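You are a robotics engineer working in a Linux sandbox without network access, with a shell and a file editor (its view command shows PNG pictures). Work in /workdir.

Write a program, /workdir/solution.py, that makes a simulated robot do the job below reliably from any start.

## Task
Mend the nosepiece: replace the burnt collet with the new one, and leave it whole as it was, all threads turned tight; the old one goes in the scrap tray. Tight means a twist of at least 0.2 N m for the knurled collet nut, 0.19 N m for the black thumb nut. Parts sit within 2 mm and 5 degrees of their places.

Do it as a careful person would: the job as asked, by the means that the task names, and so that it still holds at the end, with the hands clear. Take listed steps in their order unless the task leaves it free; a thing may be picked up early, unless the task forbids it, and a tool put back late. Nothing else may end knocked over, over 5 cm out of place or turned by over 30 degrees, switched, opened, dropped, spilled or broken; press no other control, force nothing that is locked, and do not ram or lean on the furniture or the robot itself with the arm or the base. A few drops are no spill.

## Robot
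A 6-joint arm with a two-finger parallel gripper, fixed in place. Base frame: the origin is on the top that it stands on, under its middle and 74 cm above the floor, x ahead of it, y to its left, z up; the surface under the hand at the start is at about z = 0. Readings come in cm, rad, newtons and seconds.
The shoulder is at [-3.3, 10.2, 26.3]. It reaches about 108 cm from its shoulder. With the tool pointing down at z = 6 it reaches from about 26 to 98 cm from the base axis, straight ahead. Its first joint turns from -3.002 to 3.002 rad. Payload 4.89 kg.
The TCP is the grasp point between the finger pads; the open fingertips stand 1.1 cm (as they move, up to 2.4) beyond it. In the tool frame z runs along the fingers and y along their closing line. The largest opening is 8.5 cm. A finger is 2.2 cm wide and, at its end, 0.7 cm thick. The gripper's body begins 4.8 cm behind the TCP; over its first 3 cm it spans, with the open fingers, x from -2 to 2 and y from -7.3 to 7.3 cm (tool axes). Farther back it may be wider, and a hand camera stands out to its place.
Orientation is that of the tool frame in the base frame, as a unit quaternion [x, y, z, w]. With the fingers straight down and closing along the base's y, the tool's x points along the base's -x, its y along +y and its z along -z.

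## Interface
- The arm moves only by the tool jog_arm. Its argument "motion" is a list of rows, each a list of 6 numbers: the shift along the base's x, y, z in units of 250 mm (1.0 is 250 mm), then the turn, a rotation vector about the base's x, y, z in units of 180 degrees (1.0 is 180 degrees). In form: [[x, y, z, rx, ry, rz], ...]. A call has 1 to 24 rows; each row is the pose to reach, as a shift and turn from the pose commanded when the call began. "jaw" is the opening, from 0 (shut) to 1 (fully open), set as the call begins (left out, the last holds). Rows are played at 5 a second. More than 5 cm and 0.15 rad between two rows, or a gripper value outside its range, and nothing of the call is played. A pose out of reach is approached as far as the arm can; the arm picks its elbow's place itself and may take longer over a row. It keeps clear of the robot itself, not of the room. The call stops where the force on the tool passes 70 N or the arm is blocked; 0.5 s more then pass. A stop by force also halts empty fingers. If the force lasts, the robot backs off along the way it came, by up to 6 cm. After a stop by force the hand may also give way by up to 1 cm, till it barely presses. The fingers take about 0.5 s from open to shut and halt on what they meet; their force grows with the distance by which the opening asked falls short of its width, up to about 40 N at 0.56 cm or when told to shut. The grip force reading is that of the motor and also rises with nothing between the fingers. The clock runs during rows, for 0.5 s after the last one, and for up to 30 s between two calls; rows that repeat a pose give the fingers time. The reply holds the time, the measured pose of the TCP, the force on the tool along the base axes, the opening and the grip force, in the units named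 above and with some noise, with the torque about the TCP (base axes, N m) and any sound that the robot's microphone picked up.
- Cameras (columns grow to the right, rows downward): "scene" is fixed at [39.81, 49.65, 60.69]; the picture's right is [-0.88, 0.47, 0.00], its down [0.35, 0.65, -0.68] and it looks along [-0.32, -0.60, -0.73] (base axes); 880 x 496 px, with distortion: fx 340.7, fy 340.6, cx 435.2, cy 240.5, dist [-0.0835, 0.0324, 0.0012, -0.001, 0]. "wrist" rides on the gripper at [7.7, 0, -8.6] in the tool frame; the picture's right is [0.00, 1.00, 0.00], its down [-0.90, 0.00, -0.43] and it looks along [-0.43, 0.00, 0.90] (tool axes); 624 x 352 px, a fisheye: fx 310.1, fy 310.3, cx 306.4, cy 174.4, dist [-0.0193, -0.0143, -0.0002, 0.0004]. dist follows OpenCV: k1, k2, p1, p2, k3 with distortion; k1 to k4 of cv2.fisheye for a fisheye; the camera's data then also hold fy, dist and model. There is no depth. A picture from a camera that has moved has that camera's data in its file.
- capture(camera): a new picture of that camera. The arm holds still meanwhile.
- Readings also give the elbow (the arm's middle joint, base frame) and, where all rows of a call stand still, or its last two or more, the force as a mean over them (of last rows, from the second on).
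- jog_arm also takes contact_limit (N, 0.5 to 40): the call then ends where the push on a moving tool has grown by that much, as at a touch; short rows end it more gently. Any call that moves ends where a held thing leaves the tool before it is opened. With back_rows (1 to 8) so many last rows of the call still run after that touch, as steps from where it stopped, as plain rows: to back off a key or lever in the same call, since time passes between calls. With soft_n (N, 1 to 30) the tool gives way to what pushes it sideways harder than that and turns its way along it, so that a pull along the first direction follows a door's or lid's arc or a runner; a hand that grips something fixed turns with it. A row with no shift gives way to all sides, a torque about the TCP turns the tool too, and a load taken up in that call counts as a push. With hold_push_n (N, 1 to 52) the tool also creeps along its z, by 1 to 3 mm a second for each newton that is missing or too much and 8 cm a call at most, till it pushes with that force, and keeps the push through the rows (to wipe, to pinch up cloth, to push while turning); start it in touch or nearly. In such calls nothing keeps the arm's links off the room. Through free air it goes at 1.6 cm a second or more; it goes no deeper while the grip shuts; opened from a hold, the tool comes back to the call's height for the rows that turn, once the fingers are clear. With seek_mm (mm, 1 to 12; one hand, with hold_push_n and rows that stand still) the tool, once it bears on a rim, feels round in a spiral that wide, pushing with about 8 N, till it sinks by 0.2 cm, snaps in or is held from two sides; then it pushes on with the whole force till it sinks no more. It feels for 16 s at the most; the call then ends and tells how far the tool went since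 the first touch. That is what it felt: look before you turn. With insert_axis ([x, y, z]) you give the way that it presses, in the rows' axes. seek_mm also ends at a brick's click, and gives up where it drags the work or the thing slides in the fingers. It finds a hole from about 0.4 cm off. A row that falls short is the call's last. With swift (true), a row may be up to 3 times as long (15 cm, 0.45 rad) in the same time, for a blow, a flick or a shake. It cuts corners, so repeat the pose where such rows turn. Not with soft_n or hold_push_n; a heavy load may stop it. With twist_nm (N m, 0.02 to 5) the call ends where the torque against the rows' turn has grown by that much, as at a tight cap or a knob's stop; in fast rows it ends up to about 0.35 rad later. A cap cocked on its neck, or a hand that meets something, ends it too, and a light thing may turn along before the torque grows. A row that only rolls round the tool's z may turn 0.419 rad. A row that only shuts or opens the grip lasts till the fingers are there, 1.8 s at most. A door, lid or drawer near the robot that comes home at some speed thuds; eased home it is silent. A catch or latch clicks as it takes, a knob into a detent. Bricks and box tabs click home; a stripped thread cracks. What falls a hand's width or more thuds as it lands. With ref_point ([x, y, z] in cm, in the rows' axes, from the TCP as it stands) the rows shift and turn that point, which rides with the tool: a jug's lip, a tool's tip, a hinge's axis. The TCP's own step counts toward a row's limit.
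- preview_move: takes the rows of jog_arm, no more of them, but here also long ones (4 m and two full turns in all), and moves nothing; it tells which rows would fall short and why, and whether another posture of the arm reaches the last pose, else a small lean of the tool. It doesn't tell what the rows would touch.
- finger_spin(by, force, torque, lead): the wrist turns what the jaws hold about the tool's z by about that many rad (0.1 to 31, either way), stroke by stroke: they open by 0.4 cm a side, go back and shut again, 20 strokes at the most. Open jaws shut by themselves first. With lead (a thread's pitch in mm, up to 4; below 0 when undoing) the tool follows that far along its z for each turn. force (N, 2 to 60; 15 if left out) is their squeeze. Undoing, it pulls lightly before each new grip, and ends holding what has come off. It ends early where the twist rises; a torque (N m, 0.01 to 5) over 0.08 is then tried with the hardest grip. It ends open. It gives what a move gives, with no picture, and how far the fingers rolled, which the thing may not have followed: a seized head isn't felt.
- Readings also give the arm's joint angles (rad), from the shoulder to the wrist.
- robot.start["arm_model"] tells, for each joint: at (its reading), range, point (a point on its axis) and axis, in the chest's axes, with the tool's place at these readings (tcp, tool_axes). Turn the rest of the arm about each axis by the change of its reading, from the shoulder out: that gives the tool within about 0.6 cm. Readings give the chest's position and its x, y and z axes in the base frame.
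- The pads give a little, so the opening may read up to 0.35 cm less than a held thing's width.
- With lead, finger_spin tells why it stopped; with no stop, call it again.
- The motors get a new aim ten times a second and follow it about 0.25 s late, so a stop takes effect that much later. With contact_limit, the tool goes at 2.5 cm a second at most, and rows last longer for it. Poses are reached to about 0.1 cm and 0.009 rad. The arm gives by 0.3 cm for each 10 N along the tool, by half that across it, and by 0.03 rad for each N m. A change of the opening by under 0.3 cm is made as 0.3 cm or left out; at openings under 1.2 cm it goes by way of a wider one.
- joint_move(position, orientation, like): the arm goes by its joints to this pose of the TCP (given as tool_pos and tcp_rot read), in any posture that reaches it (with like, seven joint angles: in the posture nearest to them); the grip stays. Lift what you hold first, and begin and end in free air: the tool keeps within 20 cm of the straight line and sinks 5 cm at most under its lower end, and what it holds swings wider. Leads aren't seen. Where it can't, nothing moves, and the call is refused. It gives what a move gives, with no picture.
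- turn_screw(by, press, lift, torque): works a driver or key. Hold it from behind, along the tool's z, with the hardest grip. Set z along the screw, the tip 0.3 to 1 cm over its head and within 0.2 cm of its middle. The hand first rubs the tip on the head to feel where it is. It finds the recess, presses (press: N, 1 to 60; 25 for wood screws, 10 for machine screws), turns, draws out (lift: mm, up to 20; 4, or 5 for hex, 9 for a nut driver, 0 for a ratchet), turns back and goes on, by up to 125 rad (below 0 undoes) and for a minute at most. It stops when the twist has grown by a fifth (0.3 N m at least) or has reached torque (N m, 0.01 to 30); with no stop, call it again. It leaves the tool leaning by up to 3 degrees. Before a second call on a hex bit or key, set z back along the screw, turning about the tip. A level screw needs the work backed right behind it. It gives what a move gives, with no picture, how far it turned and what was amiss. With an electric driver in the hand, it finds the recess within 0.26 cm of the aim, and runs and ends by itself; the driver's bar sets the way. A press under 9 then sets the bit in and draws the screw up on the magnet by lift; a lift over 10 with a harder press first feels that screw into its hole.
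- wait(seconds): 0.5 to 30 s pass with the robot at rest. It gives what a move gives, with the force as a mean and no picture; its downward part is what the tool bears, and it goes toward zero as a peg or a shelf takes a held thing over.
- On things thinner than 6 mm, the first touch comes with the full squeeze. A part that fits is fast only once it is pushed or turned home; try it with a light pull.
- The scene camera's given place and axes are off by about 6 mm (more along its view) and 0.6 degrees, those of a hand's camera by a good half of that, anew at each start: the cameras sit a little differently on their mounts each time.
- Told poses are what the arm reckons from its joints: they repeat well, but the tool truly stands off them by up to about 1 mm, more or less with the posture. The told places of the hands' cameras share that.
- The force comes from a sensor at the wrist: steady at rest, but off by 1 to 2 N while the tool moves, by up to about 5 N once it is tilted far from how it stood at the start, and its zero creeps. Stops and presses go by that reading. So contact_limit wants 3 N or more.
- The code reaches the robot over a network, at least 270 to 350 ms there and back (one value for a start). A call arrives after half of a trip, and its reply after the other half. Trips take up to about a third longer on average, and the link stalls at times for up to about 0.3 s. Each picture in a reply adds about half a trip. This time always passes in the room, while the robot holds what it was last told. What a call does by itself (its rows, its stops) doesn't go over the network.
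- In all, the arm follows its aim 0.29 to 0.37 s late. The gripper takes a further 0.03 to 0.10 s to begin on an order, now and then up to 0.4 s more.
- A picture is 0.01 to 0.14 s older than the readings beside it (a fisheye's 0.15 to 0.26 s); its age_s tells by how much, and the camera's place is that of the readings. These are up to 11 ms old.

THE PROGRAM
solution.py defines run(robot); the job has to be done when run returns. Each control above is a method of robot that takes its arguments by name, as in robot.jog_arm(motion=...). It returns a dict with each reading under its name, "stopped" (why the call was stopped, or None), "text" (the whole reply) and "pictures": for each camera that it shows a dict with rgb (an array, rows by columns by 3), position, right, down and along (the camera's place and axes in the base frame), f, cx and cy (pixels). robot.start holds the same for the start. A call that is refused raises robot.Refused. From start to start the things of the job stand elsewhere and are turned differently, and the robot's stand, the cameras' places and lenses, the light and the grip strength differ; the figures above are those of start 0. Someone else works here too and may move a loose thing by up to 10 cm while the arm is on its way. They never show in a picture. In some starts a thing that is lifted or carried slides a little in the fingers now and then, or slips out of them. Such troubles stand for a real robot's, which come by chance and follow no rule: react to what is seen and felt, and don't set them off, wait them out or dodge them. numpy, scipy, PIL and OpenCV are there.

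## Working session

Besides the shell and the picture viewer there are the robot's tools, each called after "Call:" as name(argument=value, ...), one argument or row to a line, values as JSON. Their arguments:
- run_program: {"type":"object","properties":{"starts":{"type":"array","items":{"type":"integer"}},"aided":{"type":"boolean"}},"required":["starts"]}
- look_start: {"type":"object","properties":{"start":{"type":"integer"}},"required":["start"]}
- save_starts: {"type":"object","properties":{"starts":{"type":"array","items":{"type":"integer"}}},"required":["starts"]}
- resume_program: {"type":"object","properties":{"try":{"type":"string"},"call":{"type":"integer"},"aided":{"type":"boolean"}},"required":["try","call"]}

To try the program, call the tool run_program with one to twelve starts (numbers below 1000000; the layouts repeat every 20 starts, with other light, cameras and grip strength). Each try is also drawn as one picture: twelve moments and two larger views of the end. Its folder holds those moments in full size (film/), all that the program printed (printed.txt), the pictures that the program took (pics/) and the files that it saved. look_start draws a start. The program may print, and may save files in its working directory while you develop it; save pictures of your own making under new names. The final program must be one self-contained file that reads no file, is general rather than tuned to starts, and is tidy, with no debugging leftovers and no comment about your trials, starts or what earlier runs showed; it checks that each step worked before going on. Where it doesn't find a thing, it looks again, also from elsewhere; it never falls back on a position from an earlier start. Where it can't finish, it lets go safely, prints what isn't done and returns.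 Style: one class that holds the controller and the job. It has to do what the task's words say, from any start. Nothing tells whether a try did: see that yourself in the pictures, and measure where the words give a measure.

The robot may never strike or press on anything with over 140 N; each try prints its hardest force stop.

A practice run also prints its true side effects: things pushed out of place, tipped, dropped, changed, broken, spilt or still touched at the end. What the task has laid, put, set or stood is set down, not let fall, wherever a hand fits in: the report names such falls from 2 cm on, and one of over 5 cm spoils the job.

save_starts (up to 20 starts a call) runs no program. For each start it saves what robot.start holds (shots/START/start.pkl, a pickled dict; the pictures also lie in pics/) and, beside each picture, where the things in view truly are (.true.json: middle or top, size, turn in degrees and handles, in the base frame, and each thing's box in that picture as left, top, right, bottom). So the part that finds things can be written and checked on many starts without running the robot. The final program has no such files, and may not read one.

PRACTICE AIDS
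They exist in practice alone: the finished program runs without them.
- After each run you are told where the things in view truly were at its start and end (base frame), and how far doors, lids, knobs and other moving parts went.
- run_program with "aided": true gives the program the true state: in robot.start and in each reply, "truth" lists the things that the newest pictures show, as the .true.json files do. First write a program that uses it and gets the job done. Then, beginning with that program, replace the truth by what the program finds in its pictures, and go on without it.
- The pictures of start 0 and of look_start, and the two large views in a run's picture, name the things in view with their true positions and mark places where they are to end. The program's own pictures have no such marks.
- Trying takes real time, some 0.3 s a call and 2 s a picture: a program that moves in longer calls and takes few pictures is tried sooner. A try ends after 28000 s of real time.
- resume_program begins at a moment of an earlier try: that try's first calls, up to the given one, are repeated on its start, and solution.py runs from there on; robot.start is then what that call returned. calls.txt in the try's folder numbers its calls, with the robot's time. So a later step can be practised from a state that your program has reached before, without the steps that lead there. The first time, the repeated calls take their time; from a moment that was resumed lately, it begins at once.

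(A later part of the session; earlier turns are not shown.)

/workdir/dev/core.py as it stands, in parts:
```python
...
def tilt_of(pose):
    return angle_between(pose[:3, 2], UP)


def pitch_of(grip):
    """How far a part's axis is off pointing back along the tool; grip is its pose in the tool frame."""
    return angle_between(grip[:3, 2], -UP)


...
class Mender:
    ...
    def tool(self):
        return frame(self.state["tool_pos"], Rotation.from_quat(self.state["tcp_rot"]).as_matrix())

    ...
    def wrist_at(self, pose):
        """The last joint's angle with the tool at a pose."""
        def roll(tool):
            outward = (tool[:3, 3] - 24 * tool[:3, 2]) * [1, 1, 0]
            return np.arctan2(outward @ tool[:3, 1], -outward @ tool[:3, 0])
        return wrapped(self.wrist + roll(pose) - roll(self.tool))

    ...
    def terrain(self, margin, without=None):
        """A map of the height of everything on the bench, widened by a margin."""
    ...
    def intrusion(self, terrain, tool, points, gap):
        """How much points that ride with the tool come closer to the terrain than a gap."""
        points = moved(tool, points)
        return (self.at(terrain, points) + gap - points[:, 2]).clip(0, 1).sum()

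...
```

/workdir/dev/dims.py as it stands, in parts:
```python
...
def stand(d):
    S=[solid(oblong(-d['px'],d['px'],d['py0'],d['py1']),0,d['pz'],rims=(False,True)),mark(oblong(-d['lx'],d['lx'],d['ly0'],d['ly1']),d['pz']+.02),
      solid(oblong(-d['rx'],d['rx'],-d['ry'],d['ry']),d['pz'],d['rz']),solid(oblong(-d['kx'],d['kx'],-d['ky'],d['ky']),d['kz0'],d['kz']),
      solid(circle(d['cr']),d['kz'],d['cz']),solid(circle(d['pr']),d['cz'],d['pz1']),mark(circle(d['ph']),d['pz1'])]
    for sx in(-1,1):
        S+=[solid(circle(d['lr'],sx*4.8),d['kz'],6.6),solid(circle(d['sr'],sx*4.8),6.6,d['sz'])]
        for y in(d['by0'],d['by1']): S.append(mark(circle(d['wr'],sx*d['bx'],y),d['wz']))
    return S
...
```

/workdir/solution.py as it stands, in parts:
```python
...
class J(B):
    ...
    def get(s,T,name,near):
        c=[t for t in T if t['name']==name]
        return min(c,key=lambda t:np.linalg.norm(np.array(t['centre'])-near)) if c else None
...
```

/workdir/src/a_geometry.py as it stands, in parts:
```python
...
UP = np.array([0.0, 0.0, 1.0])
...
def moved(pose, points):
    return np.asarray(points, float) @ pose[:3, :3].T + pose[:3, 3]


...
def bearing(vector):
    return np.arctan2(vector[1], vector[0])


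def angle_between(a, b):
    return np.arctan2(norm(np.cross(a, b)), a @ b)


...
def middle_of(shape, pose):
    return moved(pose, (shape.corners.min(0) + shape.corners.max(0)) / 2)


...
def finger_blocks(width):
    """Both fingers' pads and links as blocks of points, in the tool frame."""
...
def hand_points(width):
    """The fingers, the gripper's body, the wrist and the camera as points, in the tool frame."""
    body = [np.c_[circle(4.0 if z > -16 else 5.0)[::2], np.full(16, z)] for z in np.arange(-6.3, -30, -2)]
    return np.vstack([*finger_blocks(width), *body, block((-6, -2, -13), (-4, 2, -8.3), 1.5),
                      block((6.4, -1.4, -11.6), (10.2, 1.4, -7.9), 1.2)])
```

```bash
                pointing = rotation(closing * lean) @ plumb
                slant = angle_between(pointing, -UP)
                if slant < 0.45 or (slant < LEAN_LIMIT and self.in_front(-pointing)):
                    for side in (closing, -closing):
                        yield np.c_[np.cross(side, pointing), side, pointing], width, line

    def plan_grasp(self, part):
        """The tool pose and width that leave the part most nearly upright and touch nothing else."""
        tight, roomy, plans = self.terrain(0.15, part), self.terrain(1.0, part), []
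        deepest = np.mean(part.band) - part.pinch
        for turn, width, line in self.ways_to_grip(part):
            wrist = abs(self.wrist_at(frame(line.mean(0), turn)))
            if wrist > WRIST_LIMIT:
                continue
            tip, pads = tip_length(width), np.vstack(finger_blocks(width)[::4])
            points = np.vstack([pads, hand_points(width + 1.1)])
            for short in np.arange(0, 1.5, 0.15):
                for aside in (0, -0.3, 0.3, -0.6, 0.6, -0.9, 0.9):
                    tool = frame(line.mean(0) + turn @ [aside, 0, deepest - short - tip], turn)
                    grip, under = inv(tool) @ part.pose, moved(inv(tool), line)
                    cover = np.mean((abs(under[:, 0]) < 1.05) & (under[:, 2] < tip - 0.08)) * norm(line[-1] - line[0])
                    upward, near = upward_of(grip), moved(inv(grip), pads)
                    if (cover < 0.45 or (pads @ upward).min() < (moved(grip, part.shape.corners) @ upward).min() + 0.1
                            or (near[norm(near[:, :2], axis=1) < 0.9, 2] < part.shoulder).any() and width == part.width):
                        continue
                    merit = (0.6 * min(cover, 1.0) - 2 * pitch_of(grip) - 0.3 * (short + abs(aside)) - 0.03 * wrist
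                             + 0.1 * turn[2, 0] - (width != part.width) - 0.1 * np.log1p(self.intrusion(roomy, tool, points, 0.1)))
                    plans.append((merit - 4 * np.log1p(10 * self.intrusion(tight, tool, points, 0.1)), tool, width))
        if not plans:
            raise RuntimeError(f"the {part.name} lies where it can't be gripped")
        return max(plans, key=lambda plan: plan[0])[1:]

    def pick(self, part):
        """Take up a loose part where it was just seen."""
        tool, width = self.plan_grasp(part)
        self.set_opening(width + 1.1)
        above = self.clear_above(tool)
        self.travel(above)
        self.settle(above)
        if not self.still_there(part):
            raise InterruptedError(f"the {part.name} has moved")
        if self.feel(tool[2, 3] - self.tool[2, 3], 5, step=0.5):
            raise InterruptedError(f"the hand met something on its way to the {part.name}")
        self.settle(tool)
        if not self.still_there(part):
            raise InterruptedError(f"the {part.name} has moved")
        grip = inv(self.tool) @ part.pose
        grip[1, 3] = (inv(tool) @ part.pose)[1, 3]
        self.close_on(part, width)
        self.hold(part, grip)
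        self.feel(1.5, 20, step=0.5)

    def set_down_turns(self):
        """Tool orientations in which the held part can be set down, the best first."""
        level = rotation(swing(upward_of(self.grip), -UP))
        turns = [attitude(yaw) @ level for yaw in all_round(24) + bearing(self.stand[:3, 0])]
        if angle_between(upward_of(self.grip), -UP) > 0.45:
            wanted = [-turn[:3, 2] for turn in turns]
        elif tilt_of(frame(turn=turns[0]) @ self.grip) > 0.5 and (self.held is self.foot or abs(pitch_of(self.grip) - np.pi / 2) < 0.8):
            upright = abs(pitch_of(self.grip) - np.pi / 2) < 0.8
            wanted = [turn @ self.grip[:3, 2 if upright else 0] for turn in turns]
        else:
            return sorted(turns, key=lambda turn: abs(self.wrist_at(frame(self.stand[:3, 3], turn))))
        ranked = sorted(zip(wanted, turns), key=lambda pair: unit(pair[0][:2]) @ self.stand[:2, 1])
        return [turn for direction, turn in ranked if self.in_front(direction)]

    def resting_tool(self, spot, terrain):
        """A tool pose that rests the held part on a spot and keeps clear of the terrain, or None."""
        points = hand_points(self.held_width + 1.1)
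        for turn in self.set_down_turns():
            tool = resting(self.held.shape, turn @ self.grip[:3, :3], spot) @ inv(self.grip)
            if abs(self.wrist_at(tool)) < WRIST_LIMIT and not self.intrusion(terrain, tool, points, -0.1):
                return tool
        return None

    def free_spots(self):
        """Spots before the stand with room for the held part, the nearest first."""
        terrain = self.terrain(1.0)
        room = cv2.distanceTransform((terrain == 0).astype(np.uint8), cv2.DIST_L2, 3) * MAP_CELL
        spots = moved(self.stand, block((-21, -30, 0), (21, -9, 0), 1.5)[::2]) * [1, 1, 0]
        spots = spots[self.at(self.inland, spots) > 8]
        for gap in (4.0, 2.5, 1.0):
            for spot in spots[np.argsort(norm(spots - self.seat(self.held)[:3, 3], axis=1))]:
                tool = self.resting_tool(spot, terrain) if self.at(room, spot) > gap else None
                if tool is not None and self.at(room, moved(tool @ self.grip, self.held.shape.corners)).min() > gap:
                    yield spot, tool

    def set_down(self, tool):
        """Lower the held part till it stands, and let go; tells whether it got there."""
        self.move(raised(tool, 2.0))
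        self.feel(-2.8, 4, step=0.3)
        arrived = self.tool[2, 3] < tool[2, 3] + 0.7
        if arrived:
            self.release()
        self.move(self.clear_above(raised(tool, 3.0)))
        return arrived

    def park(self, part):
        """Set the held part down on a bare piece of the bench."""
        for attempt in range(5):
            spot, tool = next(self.free_spots(), (None, None))
            if spot is None:
                break
            self.travel(self.clear_above(raised(tool, 7.0)))
            view = self.measure_grip()
            tool = self.resting_tool(spot, self.terrain(1.0))
            if tool is None:
                continue
            patch = spot + block((-3, -3, 0), (3, 3, 0), 0.4)[::2]
            pixels = project(view, patch[~hidden(joined([(part.shape, self.tool @ self.grip)]), patch, view.pose[:3, 3])])
            clutter = sum(sample(paint_map(view, paint), pixels).sum() for paint in ("black", "copper", "brass", "red"))
            if clutter < 12 or attempt > 2:
                self.travel(self.clear_above(tool))
                if self.set_down(tool):
                    return
            cv2.circle(self.ground, self.cells(spot).tolist(), round(2 / MAP_CELL), 0.05, -1)
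        raise RuntimeError(f"there is no room to set the {part.name} down")

    def scrap(self, part):
        """Set the held part down in the scrap tray."""
        for _ in range(4):
            if self.tray.pose is not None:
                spot = moved(self.tray.pose, 0.4 * UP)
                tool = self.resting_tool(spot, self.terrain(0.3))
                if tool is None:
                    self.park(part)
                    raise InterruptedError(f"the {part.name} has to be gripped anew")
                self.travel(self.clear_above(raised(tool, 8.0)))
                if self.still_there(self.tray) and self.set_down(tool):
                    self.locate(part)
                    if self.in_tray(part):
                        return
                    raise InterruptedError(f"the {part.name} is not in the tray")
            self.locate(self.tray)
        raise RuntimeError("the scrap tray can't be reached")

    def in_tray(self, part):
        return (abs(moved(inv(self.tray.pose), middle_of(part.shape, part.pose))) < [6.0, 4.5, 2.8]).all()

    # ------------------------------------------------------------ work at the stand

    def axial_grip(self, part):
        """The part's pose in the tool frame when it is gripped upright on its axis."""
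        return frame(UP * (tip_length(part.width) + part.pinch), POINTING_DOWN)

    def regrip(self, nut, wrist):
        """Open, wind the wrist to an angle over the nut's axis, and close again."""
        self.set_opening(nut.width + 1.0)
        self.roll(self.wrist - wrist)
        seated = (self.seat(nut) @ inv(self.axial_grip(nut)))[:3, 3]
        self.move(frame([*seated[:2], max(self.tool[2, 3], seated[2] - 0.2)], attitude(yaw_and_lean(self.tool)[0])))
        self.rest_force, rest_torque = self.force, self.state["wrist_torque"][2]
        self.close_on(nut, nut.width)
        return rest_torque

    def comes_free(self):
        """Try the gripped nut with a light pull; the hand stays up if it follows."""
        pull = 0.3 + 0.03 * np.clip(self.force - self.rest_force, -5, 10)
        self.shift(pull)
        if self.force - self.rest_force > -2.5:
            return True
        self.shift(-0.3)
        return False

    def take_off(self, part):
        """Grip a part on the stand, undo its thread if it has one, and lift it clear."""
        tool = frame([*self.seat(part)[:2, 3], part.pose[2, 3]], self.stand[:3, :3]) @ inv(self.axial_grip(part))
        if abs(self.wrist_at(tool)) > np.pi / 2:
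            tool = tool @ frame(turn=UP * np.pi)
        self.move(self.clear_above(self.tool))
        self.set_opening(part.width + 1.1)
        self.travel(self.clear_above(tool))
        self.settle(self.tool @ inv(self.tool) @ self.clear_above(tool))
        if self.feel(tool[2, 3] - self.tool[2, 3], 6, step=0.5):
            part.mounted = False
            raise InterruptedError(f"the hand met something on its way to the {part.name}")
        self.settle(tool)
        if part.lead:
            for _ in range(10):
                self.regrip(part, WRIST_LIMIT)
                self.roll(self.wrist + WRIST_LIMIT, part.lead)
                if self.comes_free():
                    break
            self.hold(part, self.axial_grip(part))
        else:
            grip = inv(self.tool) @ part.pose
            self.close_on(part, part.width)
            self.hold(part, grip)
        part.mounted = False
        if self.feel(part.rim + 0.6 - (self.tool @ self.grip)[2, 3], 20, step=0.4):
            self.release()
            raise InterruptedError(f"the {part.name} did not come off")

    def take(self, part):
        """Get a part into the fingers, upright; one that lies or stands on its head is turned first."""
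        for _ in range(8):
            if not part.mounted:
                self.locate(part)
            if part.mounted:
                return self.take_off(part)
            self.pick(part)
            if pitch_of(self.grip) < 0.12 or part is self.burnt:
                return None
            self.park(part)
        raise RuntimeError(f"the {part.name} could not be set upright")

    def over_seat(self, part, nudge, height):
        """The tool pose that holds the part upright over its seat, its underside at a height."""
        level, seat = rotation(swing(self.grip[:3, 2], -UP)), self.seat(part)
        spot = np.r_[seat[:2, 3], height] + nudge
        if part.lead:
            turns = [self.upright_tool(spot, -WRIST_LIMIT)[:3, :3] @ level]
        else:
            yaw = bearing(seat[:3, 0]) - bearing(POINTING_DOWN @ level @ self.grip[:3, 0]) * (part is self.foot)
            turns = [attitude(yaw + half) @ level for half in (0, np.pi)]
        tools = [frame(spot, turn @ self.grip[:3, :3]) @ inv(self.grip) for turn in turns]
        return min(tools, key=lambda tool: abs(self.wrist_at(tool)))

    def lower_onto_seat(self, part):
        """Lower the held part onto the stand, trying spots round its seat; yields each time that it goes in."""
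        self.travel(self.clear_above(self.over_seat(part, NUDGES[0], part.rim + 1.0)))
        for attempt, nudge in enumerate(NUDGES):
            if attempt % 4 == 0:
                self.move(self.over_seat(part, nudge, part.rim + 0.7))
                self.measure_grip()
                if pitch_of(self.grip) > 0.2:
                    break
            self.settle(self.over_seat(part, nudge, part.rim + 0.4))
            self.rest_force = self.force
            for limit in (5, 8):
                self.feel(part.seat[2] - 0.5 - (self.tool @ self.grip)[2, 3], limit)
                height = (self.tool @ self.grip)[2, 3]
                if height < part.caught or height > part.rim - 0.4:
                    break
            if height < part.caught:
                yield
            self.feel(part.rim + 0.4 - (self.tool @ self.grip)[2, 3], 25, step=0.4)
        self.park(part)
        raise InterruptedError(f"the {part.name} would not go on")

    def check_seated(self, part):
        self.move(self.clear_above(self.tool))
        part.pose = self.seat(part)
        self.locate(part)
        if norm(part.pose[:3, 3] - self.seat(part)[:3, 3]) > 0.2 or tilt_of(part.pose) > 0.05:
            raise InterruptedError(f"the {part.name} does not sit in its place")
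        part.pose = self.seat(part)

    def put_on(self, part):
        """Put the held collet or foot in its place."""
        next(self.lower_onto_seat(part))
        self.shift(-0.2)
        self.shift(0.2)
        self.release()
        self.check_seated(part)

    def start_thread(self, nut):
        """Press the held nut on lightly and give it a first turn about the thread; tells whether it caught."""
        self.shift(-0.15)
        axis, start = frame(self.seat(nut)[:3, 3]), self.tool
        angles = -np.arange(0.13, WRIST_LIMIT - self.wrist, 0.13)
        poses = [axis @ frame(UP * angle * nut.lead / (2 * np.pi), UP * angle) @ inv(axis) @ start for angle in angles]
        if self.follow(poses + poses[-1:] * 2, twist_nm=0.15):
            return not self.comes_free()
        self.move(start)
        return False

    def tighten(self, nut):
        """Turn a snug nut on in small steps; gives the greatest twist that it took."""
        rest_torque, peak = self.regrip(nut, 0.0), 0.0
        for _ in range(20):
            self.roll(-0.04)
            peak = max(peak, self.state["wrist_torque"][2] - rest_torque)
            if peak > TORQUE_AIM:
                break
        return peak

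    def screw_on(self, nut):
        """Start the held nut on its thread, run it down and turn it tight."""
        next(True for _ in self.lower_onto_seat(nut) if self.start_thread(nut))
        self.release()
        torque = 0.0
        for _ in range(12):
            self.regrip(nut, -WRIST_LIMIT)
            if not self.roll(self.wrist - WRIST_LIMIT, nut.lead, twist_nm=0.12):
                torque = self.tighten(nut)
                if torque > TORQUE_LEAST:
                    break
        self.set_opening(nut.width + 1.1)
        self.check_seated(nut)
        if torque < TORQUE_LEAST:
            raise RuntimeError(f"the {nut.name} could not be turned tight")

    # ------------------------------------------------------------ the job

    def handle(self, part, finish):
        """Take a part and finish with it, beginning again where something goes wrong."""
        for _ in range(8):
            try:
                if self.held is None:
                    self.take(part)
                return finish(part)
            except InterruptedError as trouble:
                print(f"Trying again: {trouble}.")
        raise RuntimeError(f"the {part.name} could not be handled")

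    def let_go(self):
        """Set down what is held, and take the hand clear."""
        try:
            if self.held:
                self.park(self.held)
        except (InterruptedError, RuntimeError, self.robot.Refused):
            if self.held:
                self.feel(-self.tool[2, 3], 4, step=0.5)
                self.release()
        self.feel(max(0.1, 25 - self.tool[2, 3]), 20, step=2.0)

    def run(self):
        steps = [(f"take the {part.name} off", part, self.park) for part in self.assembly[:-1]]
        steps += [("put the burnt collet in the scrap tray", self.burnt, self.scrap),
                  ("put the new collet in", self.new, self.put_on),
                  ("screw the collet nut on", self.collet_nut, self.screw_on),
                  ("put the foot on", self.foot, self.put_on)]
        steps += [(f"screw the {nut.name} on", nut, self.screw_on) for nut in self.thumb_nuts]
        try:
            self.survey()
            while steps:
                self.handle(*steps[0][1:])
                print(f"Done: {steps.pop(0)[0]}.")
        except (InterruptedError, RuntimeError, self.robot.Refused) as trouble:
            print(f"Stopped: {trouble}. Not done: {'; '.join(step[0] for step in steps)}.")
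        self.let_go()


def run(robot):
    Mender(robot).run()
E
python3 - <<'E'
import re
p='/workdir/src/a_geometry.py'; s=open(p).read()
s=s.replace("GOOD_FIT = 0.4\n","GOOD_FIT = 0.4\nTORQUE_AIM, TORQUE_LEAST = 0.36, 0.28\n"); open(p,'w').write(s)
p='/workdir/src/b_vision.py'; s=open(p).read()
s=s.replace('''    """Where, on a grid of 1 cm, a view shows a teal plate with red on it, and bench all round."""''','''    """Where, on a grid of 1 cm, a view shows a teal plate with red on it and bench all round, else wide bench."""''')
s=s.replace('''    return cv2.blur(teal, (13, 13)).clip(0, 0.4) * (0.3 + ramp(cv2.blur(red, (9, 9)), 0, 0.04)) * around ** 2
''','''    plate = cv2.blur(teal, (13, 13)).clip(0, 0.4) * (0.3 + ramp(cv2.blur(red, (9, 9)), 0, 0.04))
    return plate * around ** 2 + 0.04 * cv2.blur(bench, (51, 51))
'''); open(p,'w').write(s)
E
cat src/a_geometry.py src/b_vision.py src/c_job.py > main.py; cp main.py dev/core.py; python3 -c "import main"; wc -l main.py
```

```text
1208 main.py
```

```bash
cd /workdir; cat > dev/tail.py <<'E'


# ================================================================ development only
import pickle, time
np.set_printoptions(precision=2, suppress=True, linewidth=200)
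NAMES = {"left thumb nut": "black thumb nut", "right thumb nut": "black thumb nut", "foot": "aluminium foot", "collet nut": "knurled collet nut",
         "burnt collet": "burnt collet", "new collet": "new collet", "scrap tray": "gun scrap"}
LOG = open("log.txt", "w")
def log(*a):
    LOG.write(" ".join(str(x) for x in a) + "\n"); LOG.flush()
class Dev(Mender):
    n = 0; truth = []; calls = 0
    def shoot(self):
        r = self.robot.capture(camera="wrist"); self.truth = r.get("truth", []); self.n += 1
        shot = r["pictures"]["wrist"], [moved(self.tool, p) for p in finger_blocks(self.state["gripper_width"])]
        import sys
        pickle.dump(dict(pic=shot[0], tool=self.tool, width=self.state["gripper_width"], truth=self.truth, mount=self.mount, bench=self.bench, stand=self.stand,
                         held=self.held and self.held.name, grip=self.grip, who=[sys._getframe(i).f_code.co_name for i in range(1, 4)],
                         poses={t.name: t.pose for t in (*self.assembly, self.new, self.tray)}), open("s%03d.pkl" % self.n, "wb"))
        return shot
    def say(self, *a): log("t%5.0f s%03d" % (self.state["clock"], self.n), *a)
    def versus(self, thing, pose):
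        if pose is None: return "None"
        m = middle_of(thing.shape, pose); c = [t for t in self.truth if t["name"] == NAMES[thing.name]]
        own = "at %s tilt %.0f" % (moved(inv(self.stand), m), np.degrees(tilt_of(pose)))
        if not c: return own + " (no truth)"
        t = min(c, key=lambda t: norm(np.array(t.get("centre", t.get("top"))) - m))
        return own + " err %s true tilt %s" % (m - t.get("centre", t.get("top")), t.get("tilt"))
    def identify(self, thing, views, poses):
        t0 = time.time(); score, pose = super().identify(thing, views, poses)
        self.say("  identify", thing.name, "%.2f" % score, self.versus(thing, pose), "n%d %.1fs" % (len(poses), time.time() - t0)); return score, pose
    def still_there(self, thing):
        ok = super().still_there(thing); self.say("  still", thing.name, ok, self.versus(thing, thing.pose)); return ok
    def measure_grip(self):
        g = self.grip; v = super().measure_grip()
        self.say("  grip", self.held.name, g[:3, 3], "%.1f ->" % np.degrees(pitch_of(g)), "same" if g is self.grip else (self.grip[:3, 3], "%.1f" % np.degrees(pitch_of(self.grip))), self.versus(self.held, self.tool @ self.grip)); return v
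    def feel(self, rise, limit, step=0.2):
        r = super().feel(rise, limit, step)
        if r: self.say("  felt", limit, "z %.2f" % self.tool[2, 3], "base %.2f" % (self.tool @ self.grip)[2, 3] if self.held else "", self.state["contact_force"], self.state["stopped"][:60])
        return r
    def comes_free(self):
        f = self.force; r = super().comes_free(); self.say("  free?", r, "before %.1f after %.1f rest %.1f z %.2f" % (f, self.force, self.rest_force, self.tool[2, 3])); return r
    def tighten(self, nut):
        r = super().tighten(nut); self.say("  tighten %.2f wrist %.2f z %.2f" % (r, self.wrist, self.tool[2, 3])); return r
    def plan_grasp(self, part):
        t0 = time.time(); tool, w = super().plan_grasp(part); g = inv(tool) @ part.pose
        self.say("  plan", part.name, "w", w, "z %.2f" % tool[2, 3], "slant %.0f" % np.degrees(angle_between(tool[:3, 2], -UP)), "pitch %.0f" % np.degrees(pitch_of(g)), g[:3, 3], "q6 %.2f" % self.wrist_at(tool),
                 "intr %.2f" % self.intrusion(self.terrain(0.15, part), tool, hand_points(w + 1.1), 0.1), "%.1fs" % (time.time() - t0)); return tool, w
    def release(self):
        p = self.held; super().release(); self.say("  release", p.name, "at", moved(inv(self.stand), middle_of(p.shape, p.pose)), "tilt %.0f" % np.degrees(tilt_of(p.pose)))
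    def settle(self, goal):
        super().settle(goal); e = inv(goal) @ self.tool; a = Rotation.from_matrix(e[:3, :3]).magnitude()
        if norm(e[:2, 3]) > 0.04 or a > 0.008: self.say("  settle left", e[:3, 3], "%.3f" % a)
    def jog(self, rows, **o):
        self.calls += 1; r = super().jog(rows, **o)
        if not r and not ("contact_limit" in o or "twist_nm" in o): self.say("  STOP", self.state["stopped"][:200], self.tool[:3, 3])
        return r
    def handle(self, part, finish):
        self.say("==", finish.__name__, part.name, "calls", self.calls); return super().handle(part, finish)
    def survey(self):
        t0 = time.time(); super().survey(); f = [t for t in self.truth if t["name"] == "aluminium foot"]
        self.say("survey %.0fs" % (time.time() - t0), "stand", self.stand[:3, 3], "yaw %.2f" % np.degrees(bearing(self.stand[:3, 0])), f and f[0]["centre"], "mount", self.mount[:3, 3], np.degrees(Rotation.from_matrix(self.mount[:3, :3]).as_rotvec()))
        t = self.terrain(0.0); cv2.imwrite("ground.png", cv2.applyColorMap((np.sqrt(t / 31) * 255).clip(0, 255).astype(np.uint8), cv2.COLORMAP_JET)[::-1] // np.where(self.inland[::-1, :, None] > 0, 1, 2).astype(np.uint8))
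_print = print
def print(*a):
    _print(*a); log("PRINT", *a)
E
cat > dev/build.sh <<'E'
#!/bin/bash
# usage: build.sh [extra python file]; no argument = clean build
cd /workdir; cat src/a_geometry.py src/b_vision.py src/c_job.py > main.py; cp main.py dev/core.py
if [ -z "$1" ]; then cp main.py solution.py; else cat main.py dev/tail.py $1 > solution.py; fi
python3 -m py_compile solution.py && wc -l solution.py
E
chmod +x dev/build.sh
cat > dev/x_survey.py <<'E'
def run(robot):
    m = Dev(robot); m.survey()
E
cat > dev/x_full.py <<'E'
def run(robot):
    Dev(robot).run()
E
dev/build.sh dev/x_survey.py; wc -l src/*
```

```text
1276 solution.py
  222 src/a_geometry.py
  224 src/b_vision.py
  762 src/c_job.py
 1208 total
```

Call:
run_program(
  starts=[2,4,6,8,10,13],
  aided=true,
)

```text
start 2: the program ran to its end; ended at 48 s after 21 calls; force stops 0; side effects: none; picture: runs/012_start2/film.png
truly, at the start (base frame, cm): new collet middle [64.0, 4.5, 2.0], turned -108.0 degrees; aluminium foot middle [80.0, -5.0, 7.6], turned 0.0 degrees; knurled collet nut middle [80.0, -5.0, 5.1], turned 0.0 degrees; black thumb nut middle [75.2, -5.0, 8.6], turned 0.0 degrees; black thumb nut middle [84.8, -5.0, 8.6], turned 0.0 degrees; gun scrap top [96.3, 14.7, 0.4], turned -9.0 degrees; leaflet middle [57.1, 20.2, 13.3], turned -6.0 degrees
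truly, at the end (base frame, cm): new collet middle [64.0, 4.5, 2.0], turned -108.0 degrees; aluminium foot middle [80.0, -5.0, 7.6], turned 0.0 degrees; knurled collet nut middle [80.0, -5.0, 5.1], turned 0.0 degrees; black thumb nut middle [75.2, -5.0, 8.6], turned 0.0 degrees; black thumb nut middle [84.8, -5.0, 8.6], turned 0.0 degrees; burnt collet middle [80.0, -5.0, 5.6], turned 0.0 degrees; gun scrap top [96.3, 14.7, 0.4], turned -9.0 degrees; white collet holder middle [100.0, -7.0, 1.1], turned 0.0 degrees; scrap tray middle [96.3, 14.7, 1.5], turned -9.0 degrees; leaflet middle [57.1, 20.2, 13.3], turned -6.0 degrees

start 4: the program ran to its end; ended at 51 s after 21 calls; force stops 0; side effects: none; picture: runs/012_start4/film.png
truly, at the start (base frame, cm): new collet middle [57.5, 4.4, 2.0], turned 78.0 degrees; aluminium foot middle [75.0, -5.0, 7.6], turned -180.0 degrees; knurled collet nut middle [75.0, -5.0, 5.1], turned -180.0 degrees; black thumb nut middle [79.8, -5.0, 8.6], turned -180.0 degrees; black thumb nut middle [70.2, -5.0, 8.6], turned -180.0 degrees; gun scrap top [62.3, -17.9, 0.4], turned 146.0 degrees; white collet holder middle [55.0, -3.0, 1.1], turned 180.0 degrees
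truly, at the end (base frame, cm): new collet middle [57.5, 4.4, 2.0], turned 78.0 degrees; aluminium foot middle [75.0, -5.0, 7.6], turned -180.0 degrees; knurled collet nut middle [75.0, -5.0, 5.1], turned -180.0 degrees; black thumb nut middle [79.8, -5.0, 8.6], turned -180.0 degrees; black thumb nut middle [70.2, -5.0, 8.6], turned -180.0 degrees; burnt collet middle [75.0, -5.0, 5.6], turned -180.0 degrees; gun scrap top [62.3, -17.9, 0.4], turned 146.0 degrees; scrap tray middle [62.3, -17.9, 1.5], turned 146.0 degrees; white collet holder middle [55.0, -3.0, 1.1], turned 180.0 degrees; leaflet middle [97.0, -24.1, 13.3], turned -172.0 degrees

start 6: the program ran to its end; ended at 49 s after 21 calls; force stops 0; side effects: none; picture: runs/012_start6/film.png
truly, at the start (base frame, cm): new collet middle [58.8, 15.1, 0.8], turned 167.0 degrees; aluminium foot middle [75.0, 0.0, 7.6], turned -180.0 degrees; knurled collet nut middle [75.0, 0.0, 5.1], turned -180.0 degrees; black thumb nut middle [79.8, 0.0, 8.6], turned -180.0 degrees; black thumb nut middle [70.2, 0.0, 8.6], turned -180.0 degrees; gun scrap top [53.8, -5.7, 0.4], turned 176.0 degrees; scrap tray middle [53.8, -5.7, 1.5], turned 176.0 degrees; two-way radio middle [28.0, -39.0, 9.3], turned -168.0 degrees; pencil middle [51.0, -42.0, 0.4], turned -168.0 degrees; white collet holder middle [58.0, 7.0, 1.1], turned 165.0 degrees
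truly, at the end (base frame, cm): new collet middle [58.8, 15.1, 0.8], turned 167.0 degrees; aluminium foot middle [75.0, 0.0, 7.6], turned -180.0 degrees; knurled collet nut middle [75.0, 0.0, 5.1], turned -180.0 degrees; black thumb nut middle [79.8, 0.0, 8.6], turned -180.0 degrees; black thumb nut middle [70.2, 0.0, 8.6], turned -180.0 degrees; burnt collet middle [75.0, 0.0, 5.6], turned -180.0 degrees; gun scrap top [53.8, -5.7, 0.4], turned 176.0 degrees; white collet holder middle [58.0, 7.0, 1.1], turned 165.0 degrees; scrap tray middle [53.8, -5.7, 1.5], turned 176.0 degrees; leaflet middle [92.0, -28.4, 13.3], turned 174.0 degrees

start 8: the program ran to its end; ended at 51 s after 21 calls; force stops 0; side effects: none; picture: runs/012_start8/film.png
truly, at the start (base frame, cm): new collet middle [89.3, -15.4, 2.0], turned -151.0 degrees; aluminium foot middle [75.0, -10.0, 7.6], turned -180.0 degrees; knurled collet nut middle [75.0, -10.0, 5.1], turned -180.0 degrees; black thumb nut middle [79.8, -10.0, 8.6], turned -180.0 degrees; black thumb nut middle [70.2, -10.0, 8.6], turned -180.0 degrees; gun scrap top [54.9, -23.6, 0.4], turned 175.0 degrees; white collet holder middle [55.0, -8.0, 1.1], turned -180.0 degrees
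truly, at the end (base frame, cm): new collet middle [89.3, -15.4, 2.0], turned -151.0 degrees; aluminium foot middle [75.0, -10.0, 7.6], turned -180.0 degrees; knurled collet nut middle [75.0, -10.0, 5.1], turned -180.0 degrees; black thumb nut middle [79.8, -10.0, 8.6], turned -180.0 degrees; black thumb nut middle [70.2, -10.0, 8.6], turned -180.0 degrees; burnt collet middle [75.0, -10.0, 5.6], turned -180.0 degrees; gun scrap top [54.9, -23.6, 0.4], turned 175.0 degrees; white collet holder middle [55.0, -8.0, 1.1], turned -180.0 degrees; scrap tray middle [54.9, -23.6, 1.5], turned 175.0 degrees; leaflet middle [85.1, -35.9, 13.3], turned -178.0 degrees

start 10: the program ran to its end; ended at 52 s after 21 calls; force stops 0; side effects: none; picture: runs/012_start10/film.png
truly, at the start (base frame, cm): new collet middle [70.8, -15.1, 2.0], turned 178.0 degrees; aluminium foot middle [75.0, 0.0, 7.6], turned -180.0 degrees; knurled collet nut middle [75.0, 0.0, 5.1], turned -180.0 degrees; black thumb nut middle [79.8, 0.0, 8.6], turned -180.0 degrees; black thumb nut middle [70.2, 0.0, 8.6], turned -180.0 degrees; gun scrap top [52.4, -10.7, 0.4], turned -152.0 degrees; white collet holder middle [55.0, 2.0, 1.1], turned -180.0 degrees; scrap tray middle [52.4, -10.7, 1.5], turned -152.0 degrees
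truly, at the end (base frame, cm): new collet middle [70.8, -15.1, 2.0], turned 178.0 degrees; aluminium foot middle [75.0, 0.0, 7.6], turned -180.0 degrees; knurled collet nut middle [75.0, 0.0, 5.1], turned -180.0 degrees; black thumb nut middle [79.8, 0.0, 8.6], turned -180.0 degrees; black thumb nut middle [70.2, 0.0, 8.6], turned -180.0 degrees; burnt collet middle [75.0, 0.0, 5.6], turned -180.0 degrees; gun scrap top [52.4, -10.7, 0.4], turned -152.0 degrees; white collet holder middle [55.0, 2.0, 1.1], turned -180.0 degrees; scrap tray middle [52.4, -10.7, 1.5], turned -152.0 degrees; leaflet middle [90.4, -30.9, 13.3], turned -178.0 degrees

start 13: the program ran to its end; ended at 50 s after 21 calls; force stops 0; side effects: none; picture: runs/012_start13/film.png
truly, at the start (base frame, cm): new collet middle [65.8, -0.2, 2.0], turned 90.0 degrees; aluminium foot middle [80.0, -5.0, 7.6], turned 0.0 degrees; knurled collet nut middle [80.0, -5.0, 5.1], turned 0.0 degrees; black thumb nut middle [75.2, -5.0, 8.6], turned 0.0 degrees; black thumb nut middle [84.8, -5.0, 8.6], turned 0.0 degrees; gun scrap top [95.7, 8.8, 0.4], turned -7.0 degrees; leaflet middle [60.8, 19.1, 13.3], turned -8.0 degrees
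truly, at the end (base frame, cm): new collet middle [65.8, -0.2, 2.0], turned 90.0 degrees; aluminium foot middle [80.0, -5.0, 7.6], turned 0.0 degrees; knurled collet nut middle [80.0, -5.0, 5.1], turned 0.0 degrees; black thumb nut middle [75.2, -5.0, 8.6], turned 0.0 degrees; black thumb nut middle [84.8, -5.0, 8.6], turned 0.0 degrees; burnt collet middle [80.0, -5.0, 5.6], turned 0.0 degrees; gun scrap top [95.7, 8.8, 0.4], turned -7.0 degrees; white collet holder middle [100.0, -7.0, 1.1], turned 0.0 degrees; scrap tray middle [95.7, 8.8, 1.5], turned -7.0 degrees; leaflet middle [60.8, 19.1, 13.3], turned -8.0 degrees
```

```bash
cd /workdir && ls && ls runs | tail -20 && for d in runs/012_start*; do echo "== $d"; cat $d/log.txt; done
```

```text
__pycache__
dev
main.py
pics
runs
shots
solution.py
src
start0
viz
003_start0
004_start0
005_start0
006_start0
007_start0
008_start0
009_start0
010_start0
011_start1
011_start2
011_start3
011_start4
011_start5
011_start7
012_start10
012_start13
012_start2
012_start4
012_start6
012_start8
== runs/012_start10
t   23 s005   identify scrap tray 0.34 at [22.85 10.51  1.51] tilt 0 err [-0.15  0.08  1.1 ] true tilt None n12 3.6s
t   23 s005   identify scrap tray 0.17 at [33.67 16.54  1.5 ] tilt 0 err [-10.93  -6.01   1.1 ] true tilt None n7 2.0s
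t   23 s005   identify scrap tray 0.06 at [15.02  4.41  1.51] tilt 0 err [7.65 6.22 1.1 ] true tilt None n7 2.1s
t   23 s005   identify scrap tray 0.07 at [-2.64 29.81  1.51] tilt 0 err [ 25.46 -19.07   1.1 ] true tilt None n12 2.9s
t   23 s005   identify new collet 0.63 at [ 4.2  15.18  1.93] tilt 0 err [ 0.14 -0.08 -0.08] true tilt 0 n12 2.1s
t   23 s005   identify new collet 0.27 at [-3.22 26.74  5.12] tilt 102 err [  7.63 -11.6    3.11] true tilt 0 n12 1.7s
t   23 s005   identify new collet 0.17 at [-19.08  36.29  -0.27] tilt 66 err [ 23.54 -21.06  -2.28] true tilt 0 n12 1.3s
t   23 s005   identify new collet 0.09 at [-38.62  39.1    1.87] tilt 86 err [ 43.09 -23.75  -0.14] true tilt 0 n2 0.2s
t   51 s009 survey 41s stand [75.04  0.03 -0.  ] yaw -179.78 [75.0, 0.0, 7.6] mount [-0.13 -0.14 -0.22] [-0.24  0.19 -0.17]
== runs/012_start13
t   22 s005   identify scrap tray 0.39 at [15.43 13.81  1.5 ] tilt 0 err [-0.21 -0.16  1.1 ] true tilt None n12 3.8s
t   22 s005   identify scrap tray 0.12 at [24.87 14.61  1.5 ] tilt 0 err [9.23 0.6  1.1 ] true tilt None n5 1.8s
t   22 s005   identify scrap tray 0.09 at [ 6.98 15.16  1.5 ] tilt 0 err [-8.66  1.22  1.1 ] true tilt None n5 1.7s
t   22 s005   identify scrap tray 0.13 at [26.18 12.83  1.49] tilt 0 err [10.53 -1.17  1.1 ] true tilt None n2 0.7s
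t   22 s005   identify new collet 0.59 at [-14.24   4.77   2.03] tilt 0 err [-0.02 -0.11  0.03] true tilt 0 n12 1.4s
t   22 s005   identify new collet 0.17 at [-30.61  30.72   1.24] tilt 107 err [-16.3   25.89  -0.8 ] true tilt 0 n12 1.7s
t   22 s005   identify new collet 0.12 at [-28.67  39.42   2.36] tilt 32 err [-14.33  34.59   0.32] true tilt 0 n4 0.6s
t   22 s005   identify new collet 0.13 at [-23.76  25.26   2.96] tilt 17 err [-9.46 20.41  0.94] true tilt 0 n9 1.1s
t   50 s009 survey 38s stand [80.01 -5.11  0.01] yaw -0.06 [80.0, -5.0, 7.6] mount [-0.17  0.04  0.31] [ 0.24  0.25 -0.35]
== runs/012_start2
t   22 s005   identify scrap tray 0.40 at [16.   19.78  1.52] tilt 0 err [-0.32  0.15  1.1 ] true tilt None n12 3.3s
t   22 s005   identify scrap tray 0.07 at [ 7.52 20.69  1.52] tilt 0 err [-8.8   1.05  1.1 ] true tilt None n3 0.9s
t   22 s005   identify scrap tray 0.11 at [26.54 17.75  1.53] tilt 0 err [10.22 -1.87  1.1 ] true tilt None n6 0.9s
t   22 s005   identify scrap tray 0.06 at [26.48 21.84  1.53] tilt 0 err [10.16  2.22  1.1 ] true tilt None n1 0.2s
t   22 s005   identify new collet 0.68 at [-16.09   9.5    1.96] tilt 0 err [-0.1   0.03 -0.04] true tilt 0 n12 0.7s
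t   22 s005   identify new collet 0.18 at [-35.69  32.83   2.13] tilt 73 err [-19.73  23.34   0.12] true tilt 0 n12 0.6s
t   22 s005   identify new collet 0.12 at [13.63 25.19  1.12] tilt 93 err [29.61 15.75 -0.9 ] true tilt 0 n8 0.5s
t   22 s005   identify new collet 0.11 at [-4.75 39.21  0.56] tilt 87 err [11.2  29.75 -1.47] true tilt 0 n9 0.7s
t   48 s009 survey 33s stand [80.02 -4.95 -0.01] yaw -0.03 [80.0, -5.0, 7.6] mount [ 0.03 -0.16  0.55] [-0.27  0.17 -0.14]
== runs/012_start4
t   23 s005   identify scrap tray 0.34 at [12.68 12.91  1.48] tilt 0 err [0.   0.05 1.1 ] true tilt None n12 4.1s
t   23 s005   identify scrap tray 0.07 at [23.21  8.08  1.47] tilt 0 err [-10.53   4.86   1.1 ] true tilt None n3 1.1s
t   23 s005   identify scrap tray 0.06 at [ 3.21 17.36  1.49] tilt 0 err [ 9.48 -4.4   1.1 ] true tilt None n6 1.9s
t   23 s005   identify scrap tray 0.07 at [-9.92 18.18  1.5 ] tilt 0 err [22.62 -5.2   1.1 ] true tilt None n12 3.0s
t   23 s005   identify new collet 0.63 at [17.56 -9.4   2.11] tilt 0 err [-0.09  0.05  0.14] true tilt 0 n12 1.8s
t   23 s005   identify new collet 0.22 at [-37.06  39.02   2.82] tilt 168 err [ 54.58 -48.31   0.79] true tilt 0 n12 1.3s
t   23 s005   identify new collet 0.16 at [-11.12  17.21   2.47] tilt 95 err [ 28.61 -26.53   0.47] true tilt 0 n12 0.8s
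t   23 s005   identify new collet 0.14 at [-26.18  18.15   3.28] tilt 29 err [ 43.67 -27.45   1.27] true tilt 0 n11 1.4s
t   51 s009 survey 40s stand [74.98 -4.94  0.03] yaw -179.85 [75.0, -5.0, 7.6] mount [ 0.06 -0.06  1.02] [-0.18  0.37 -0.21]
== runs/012_start6
t   22 s005   identify scrap tray 0.37 at [21.24  5.73  1.46] tilt 0 err [ 0.03 -0.05  1.1 ] true tilt None n12 3.8s
t   22 s005   identify scrap tray 0.11 at [31.27  4.96  1.46] tilt 0 err [-10.     0.67   1.1 ] true tilt None n4 1.0s
t   22 s005   identify scrap tray 0.07 at [12.79  6.17  1.46] tilt 0 err [ 8.48 -0.45  1.1 ] true tilt None n4 0.7s
t   22 s005   identify scrap tray 0.11 at [31.27  4.97  1.46] tilt 0 err [-10.     0.66   1.1 ] true tilt None n3 0.5s
t   22 s005   identify new collet 0.36 at [ 16.28 -15.09   0.67] tilt 97 err [-0.12 -0.01 -0.06] true tilt 97 n12 0.7s
t   22 s005   identify new collet 0.15 at [-27.57  38.78   1.75] tilt 66 err [ 44.   -53.65   0.97] true tilt 97 n12 0.7s
t   22 s005   identify new collet 0.20 at [-6.57 23.29  3.04] tilt 87 err [ 22.93 -38.27   2.27] true tilt 97 n12 0.7s
t   22 s005   identify new collet 0.16 at [-22.5   32.9    0.73] tilt 120 err [ 38.9  -47.8   -0.04] true tilt 97 n12 0.6s
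t   48 s009 survey 35s stand [75.01  0.08  0.08] yaw -179.84 [75.0, 0.0, 7.6] mount [ 0.11 -0.22  1.11] [-0.03 -0.18  0.  ]
== runs/012_start8
t   23 s005   identify scrap tray 0.37 at [20.06 13.65  1.46] tilt 0 err [-0.07  0.04  1.1 ] true tilt None n12 2.5s
t   23 s005   identify scrap tray 0.08 at [30.24 12.36  1.45] tilt 0 err [-10.25   1.32   1.1 ] true tilt None n4 1.6s
t   23 s005   identify scrap tray 0.09 at [12.46 14.46  1.47] tilt 0 err [ 7.54 -0.76  1.1 ] true tilt None n5 2.6s
t   23 s005   identify scrap tray 0.09 at [31.85 13.84  1.45] tilt 0 err [-11.86  -0.17   1.1 ] true tilt None n3 1.1s
t   23 s005   identify new collet 0.60 at [-14.35   5.44   2.04] tilt 0 err [-0.07  0.1   0.04] true tilt 0 n12 1.4s
t   23 s005   identify new collet 0.18 at [ 1.75 25.49 -0.62] tilt 100 err [-16.14 -19.97  -2.62] true tilt 0 n12 1.3s
t   23 s005   identify new collet 0.10 at [-26.24  18.11   3.33] tilt 123 err [ 11.84 -12.56   1.3 ] true tilt 0 n12 1.4s
t   23 s005   identify new collet 0.10 at [ 2.64 38.95  2.65] tilt 45 err [-17.01 -33.44   0.65] true tilt 0 n11 1.6s
t   50 s009 survey 36s stand [74.89 -9.89  0.02] yaw -179.94 [75.0, -10.0, 7.6] mount [-0.16 -0.41  0.48] [-0.37 -0.03  0.23]
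```

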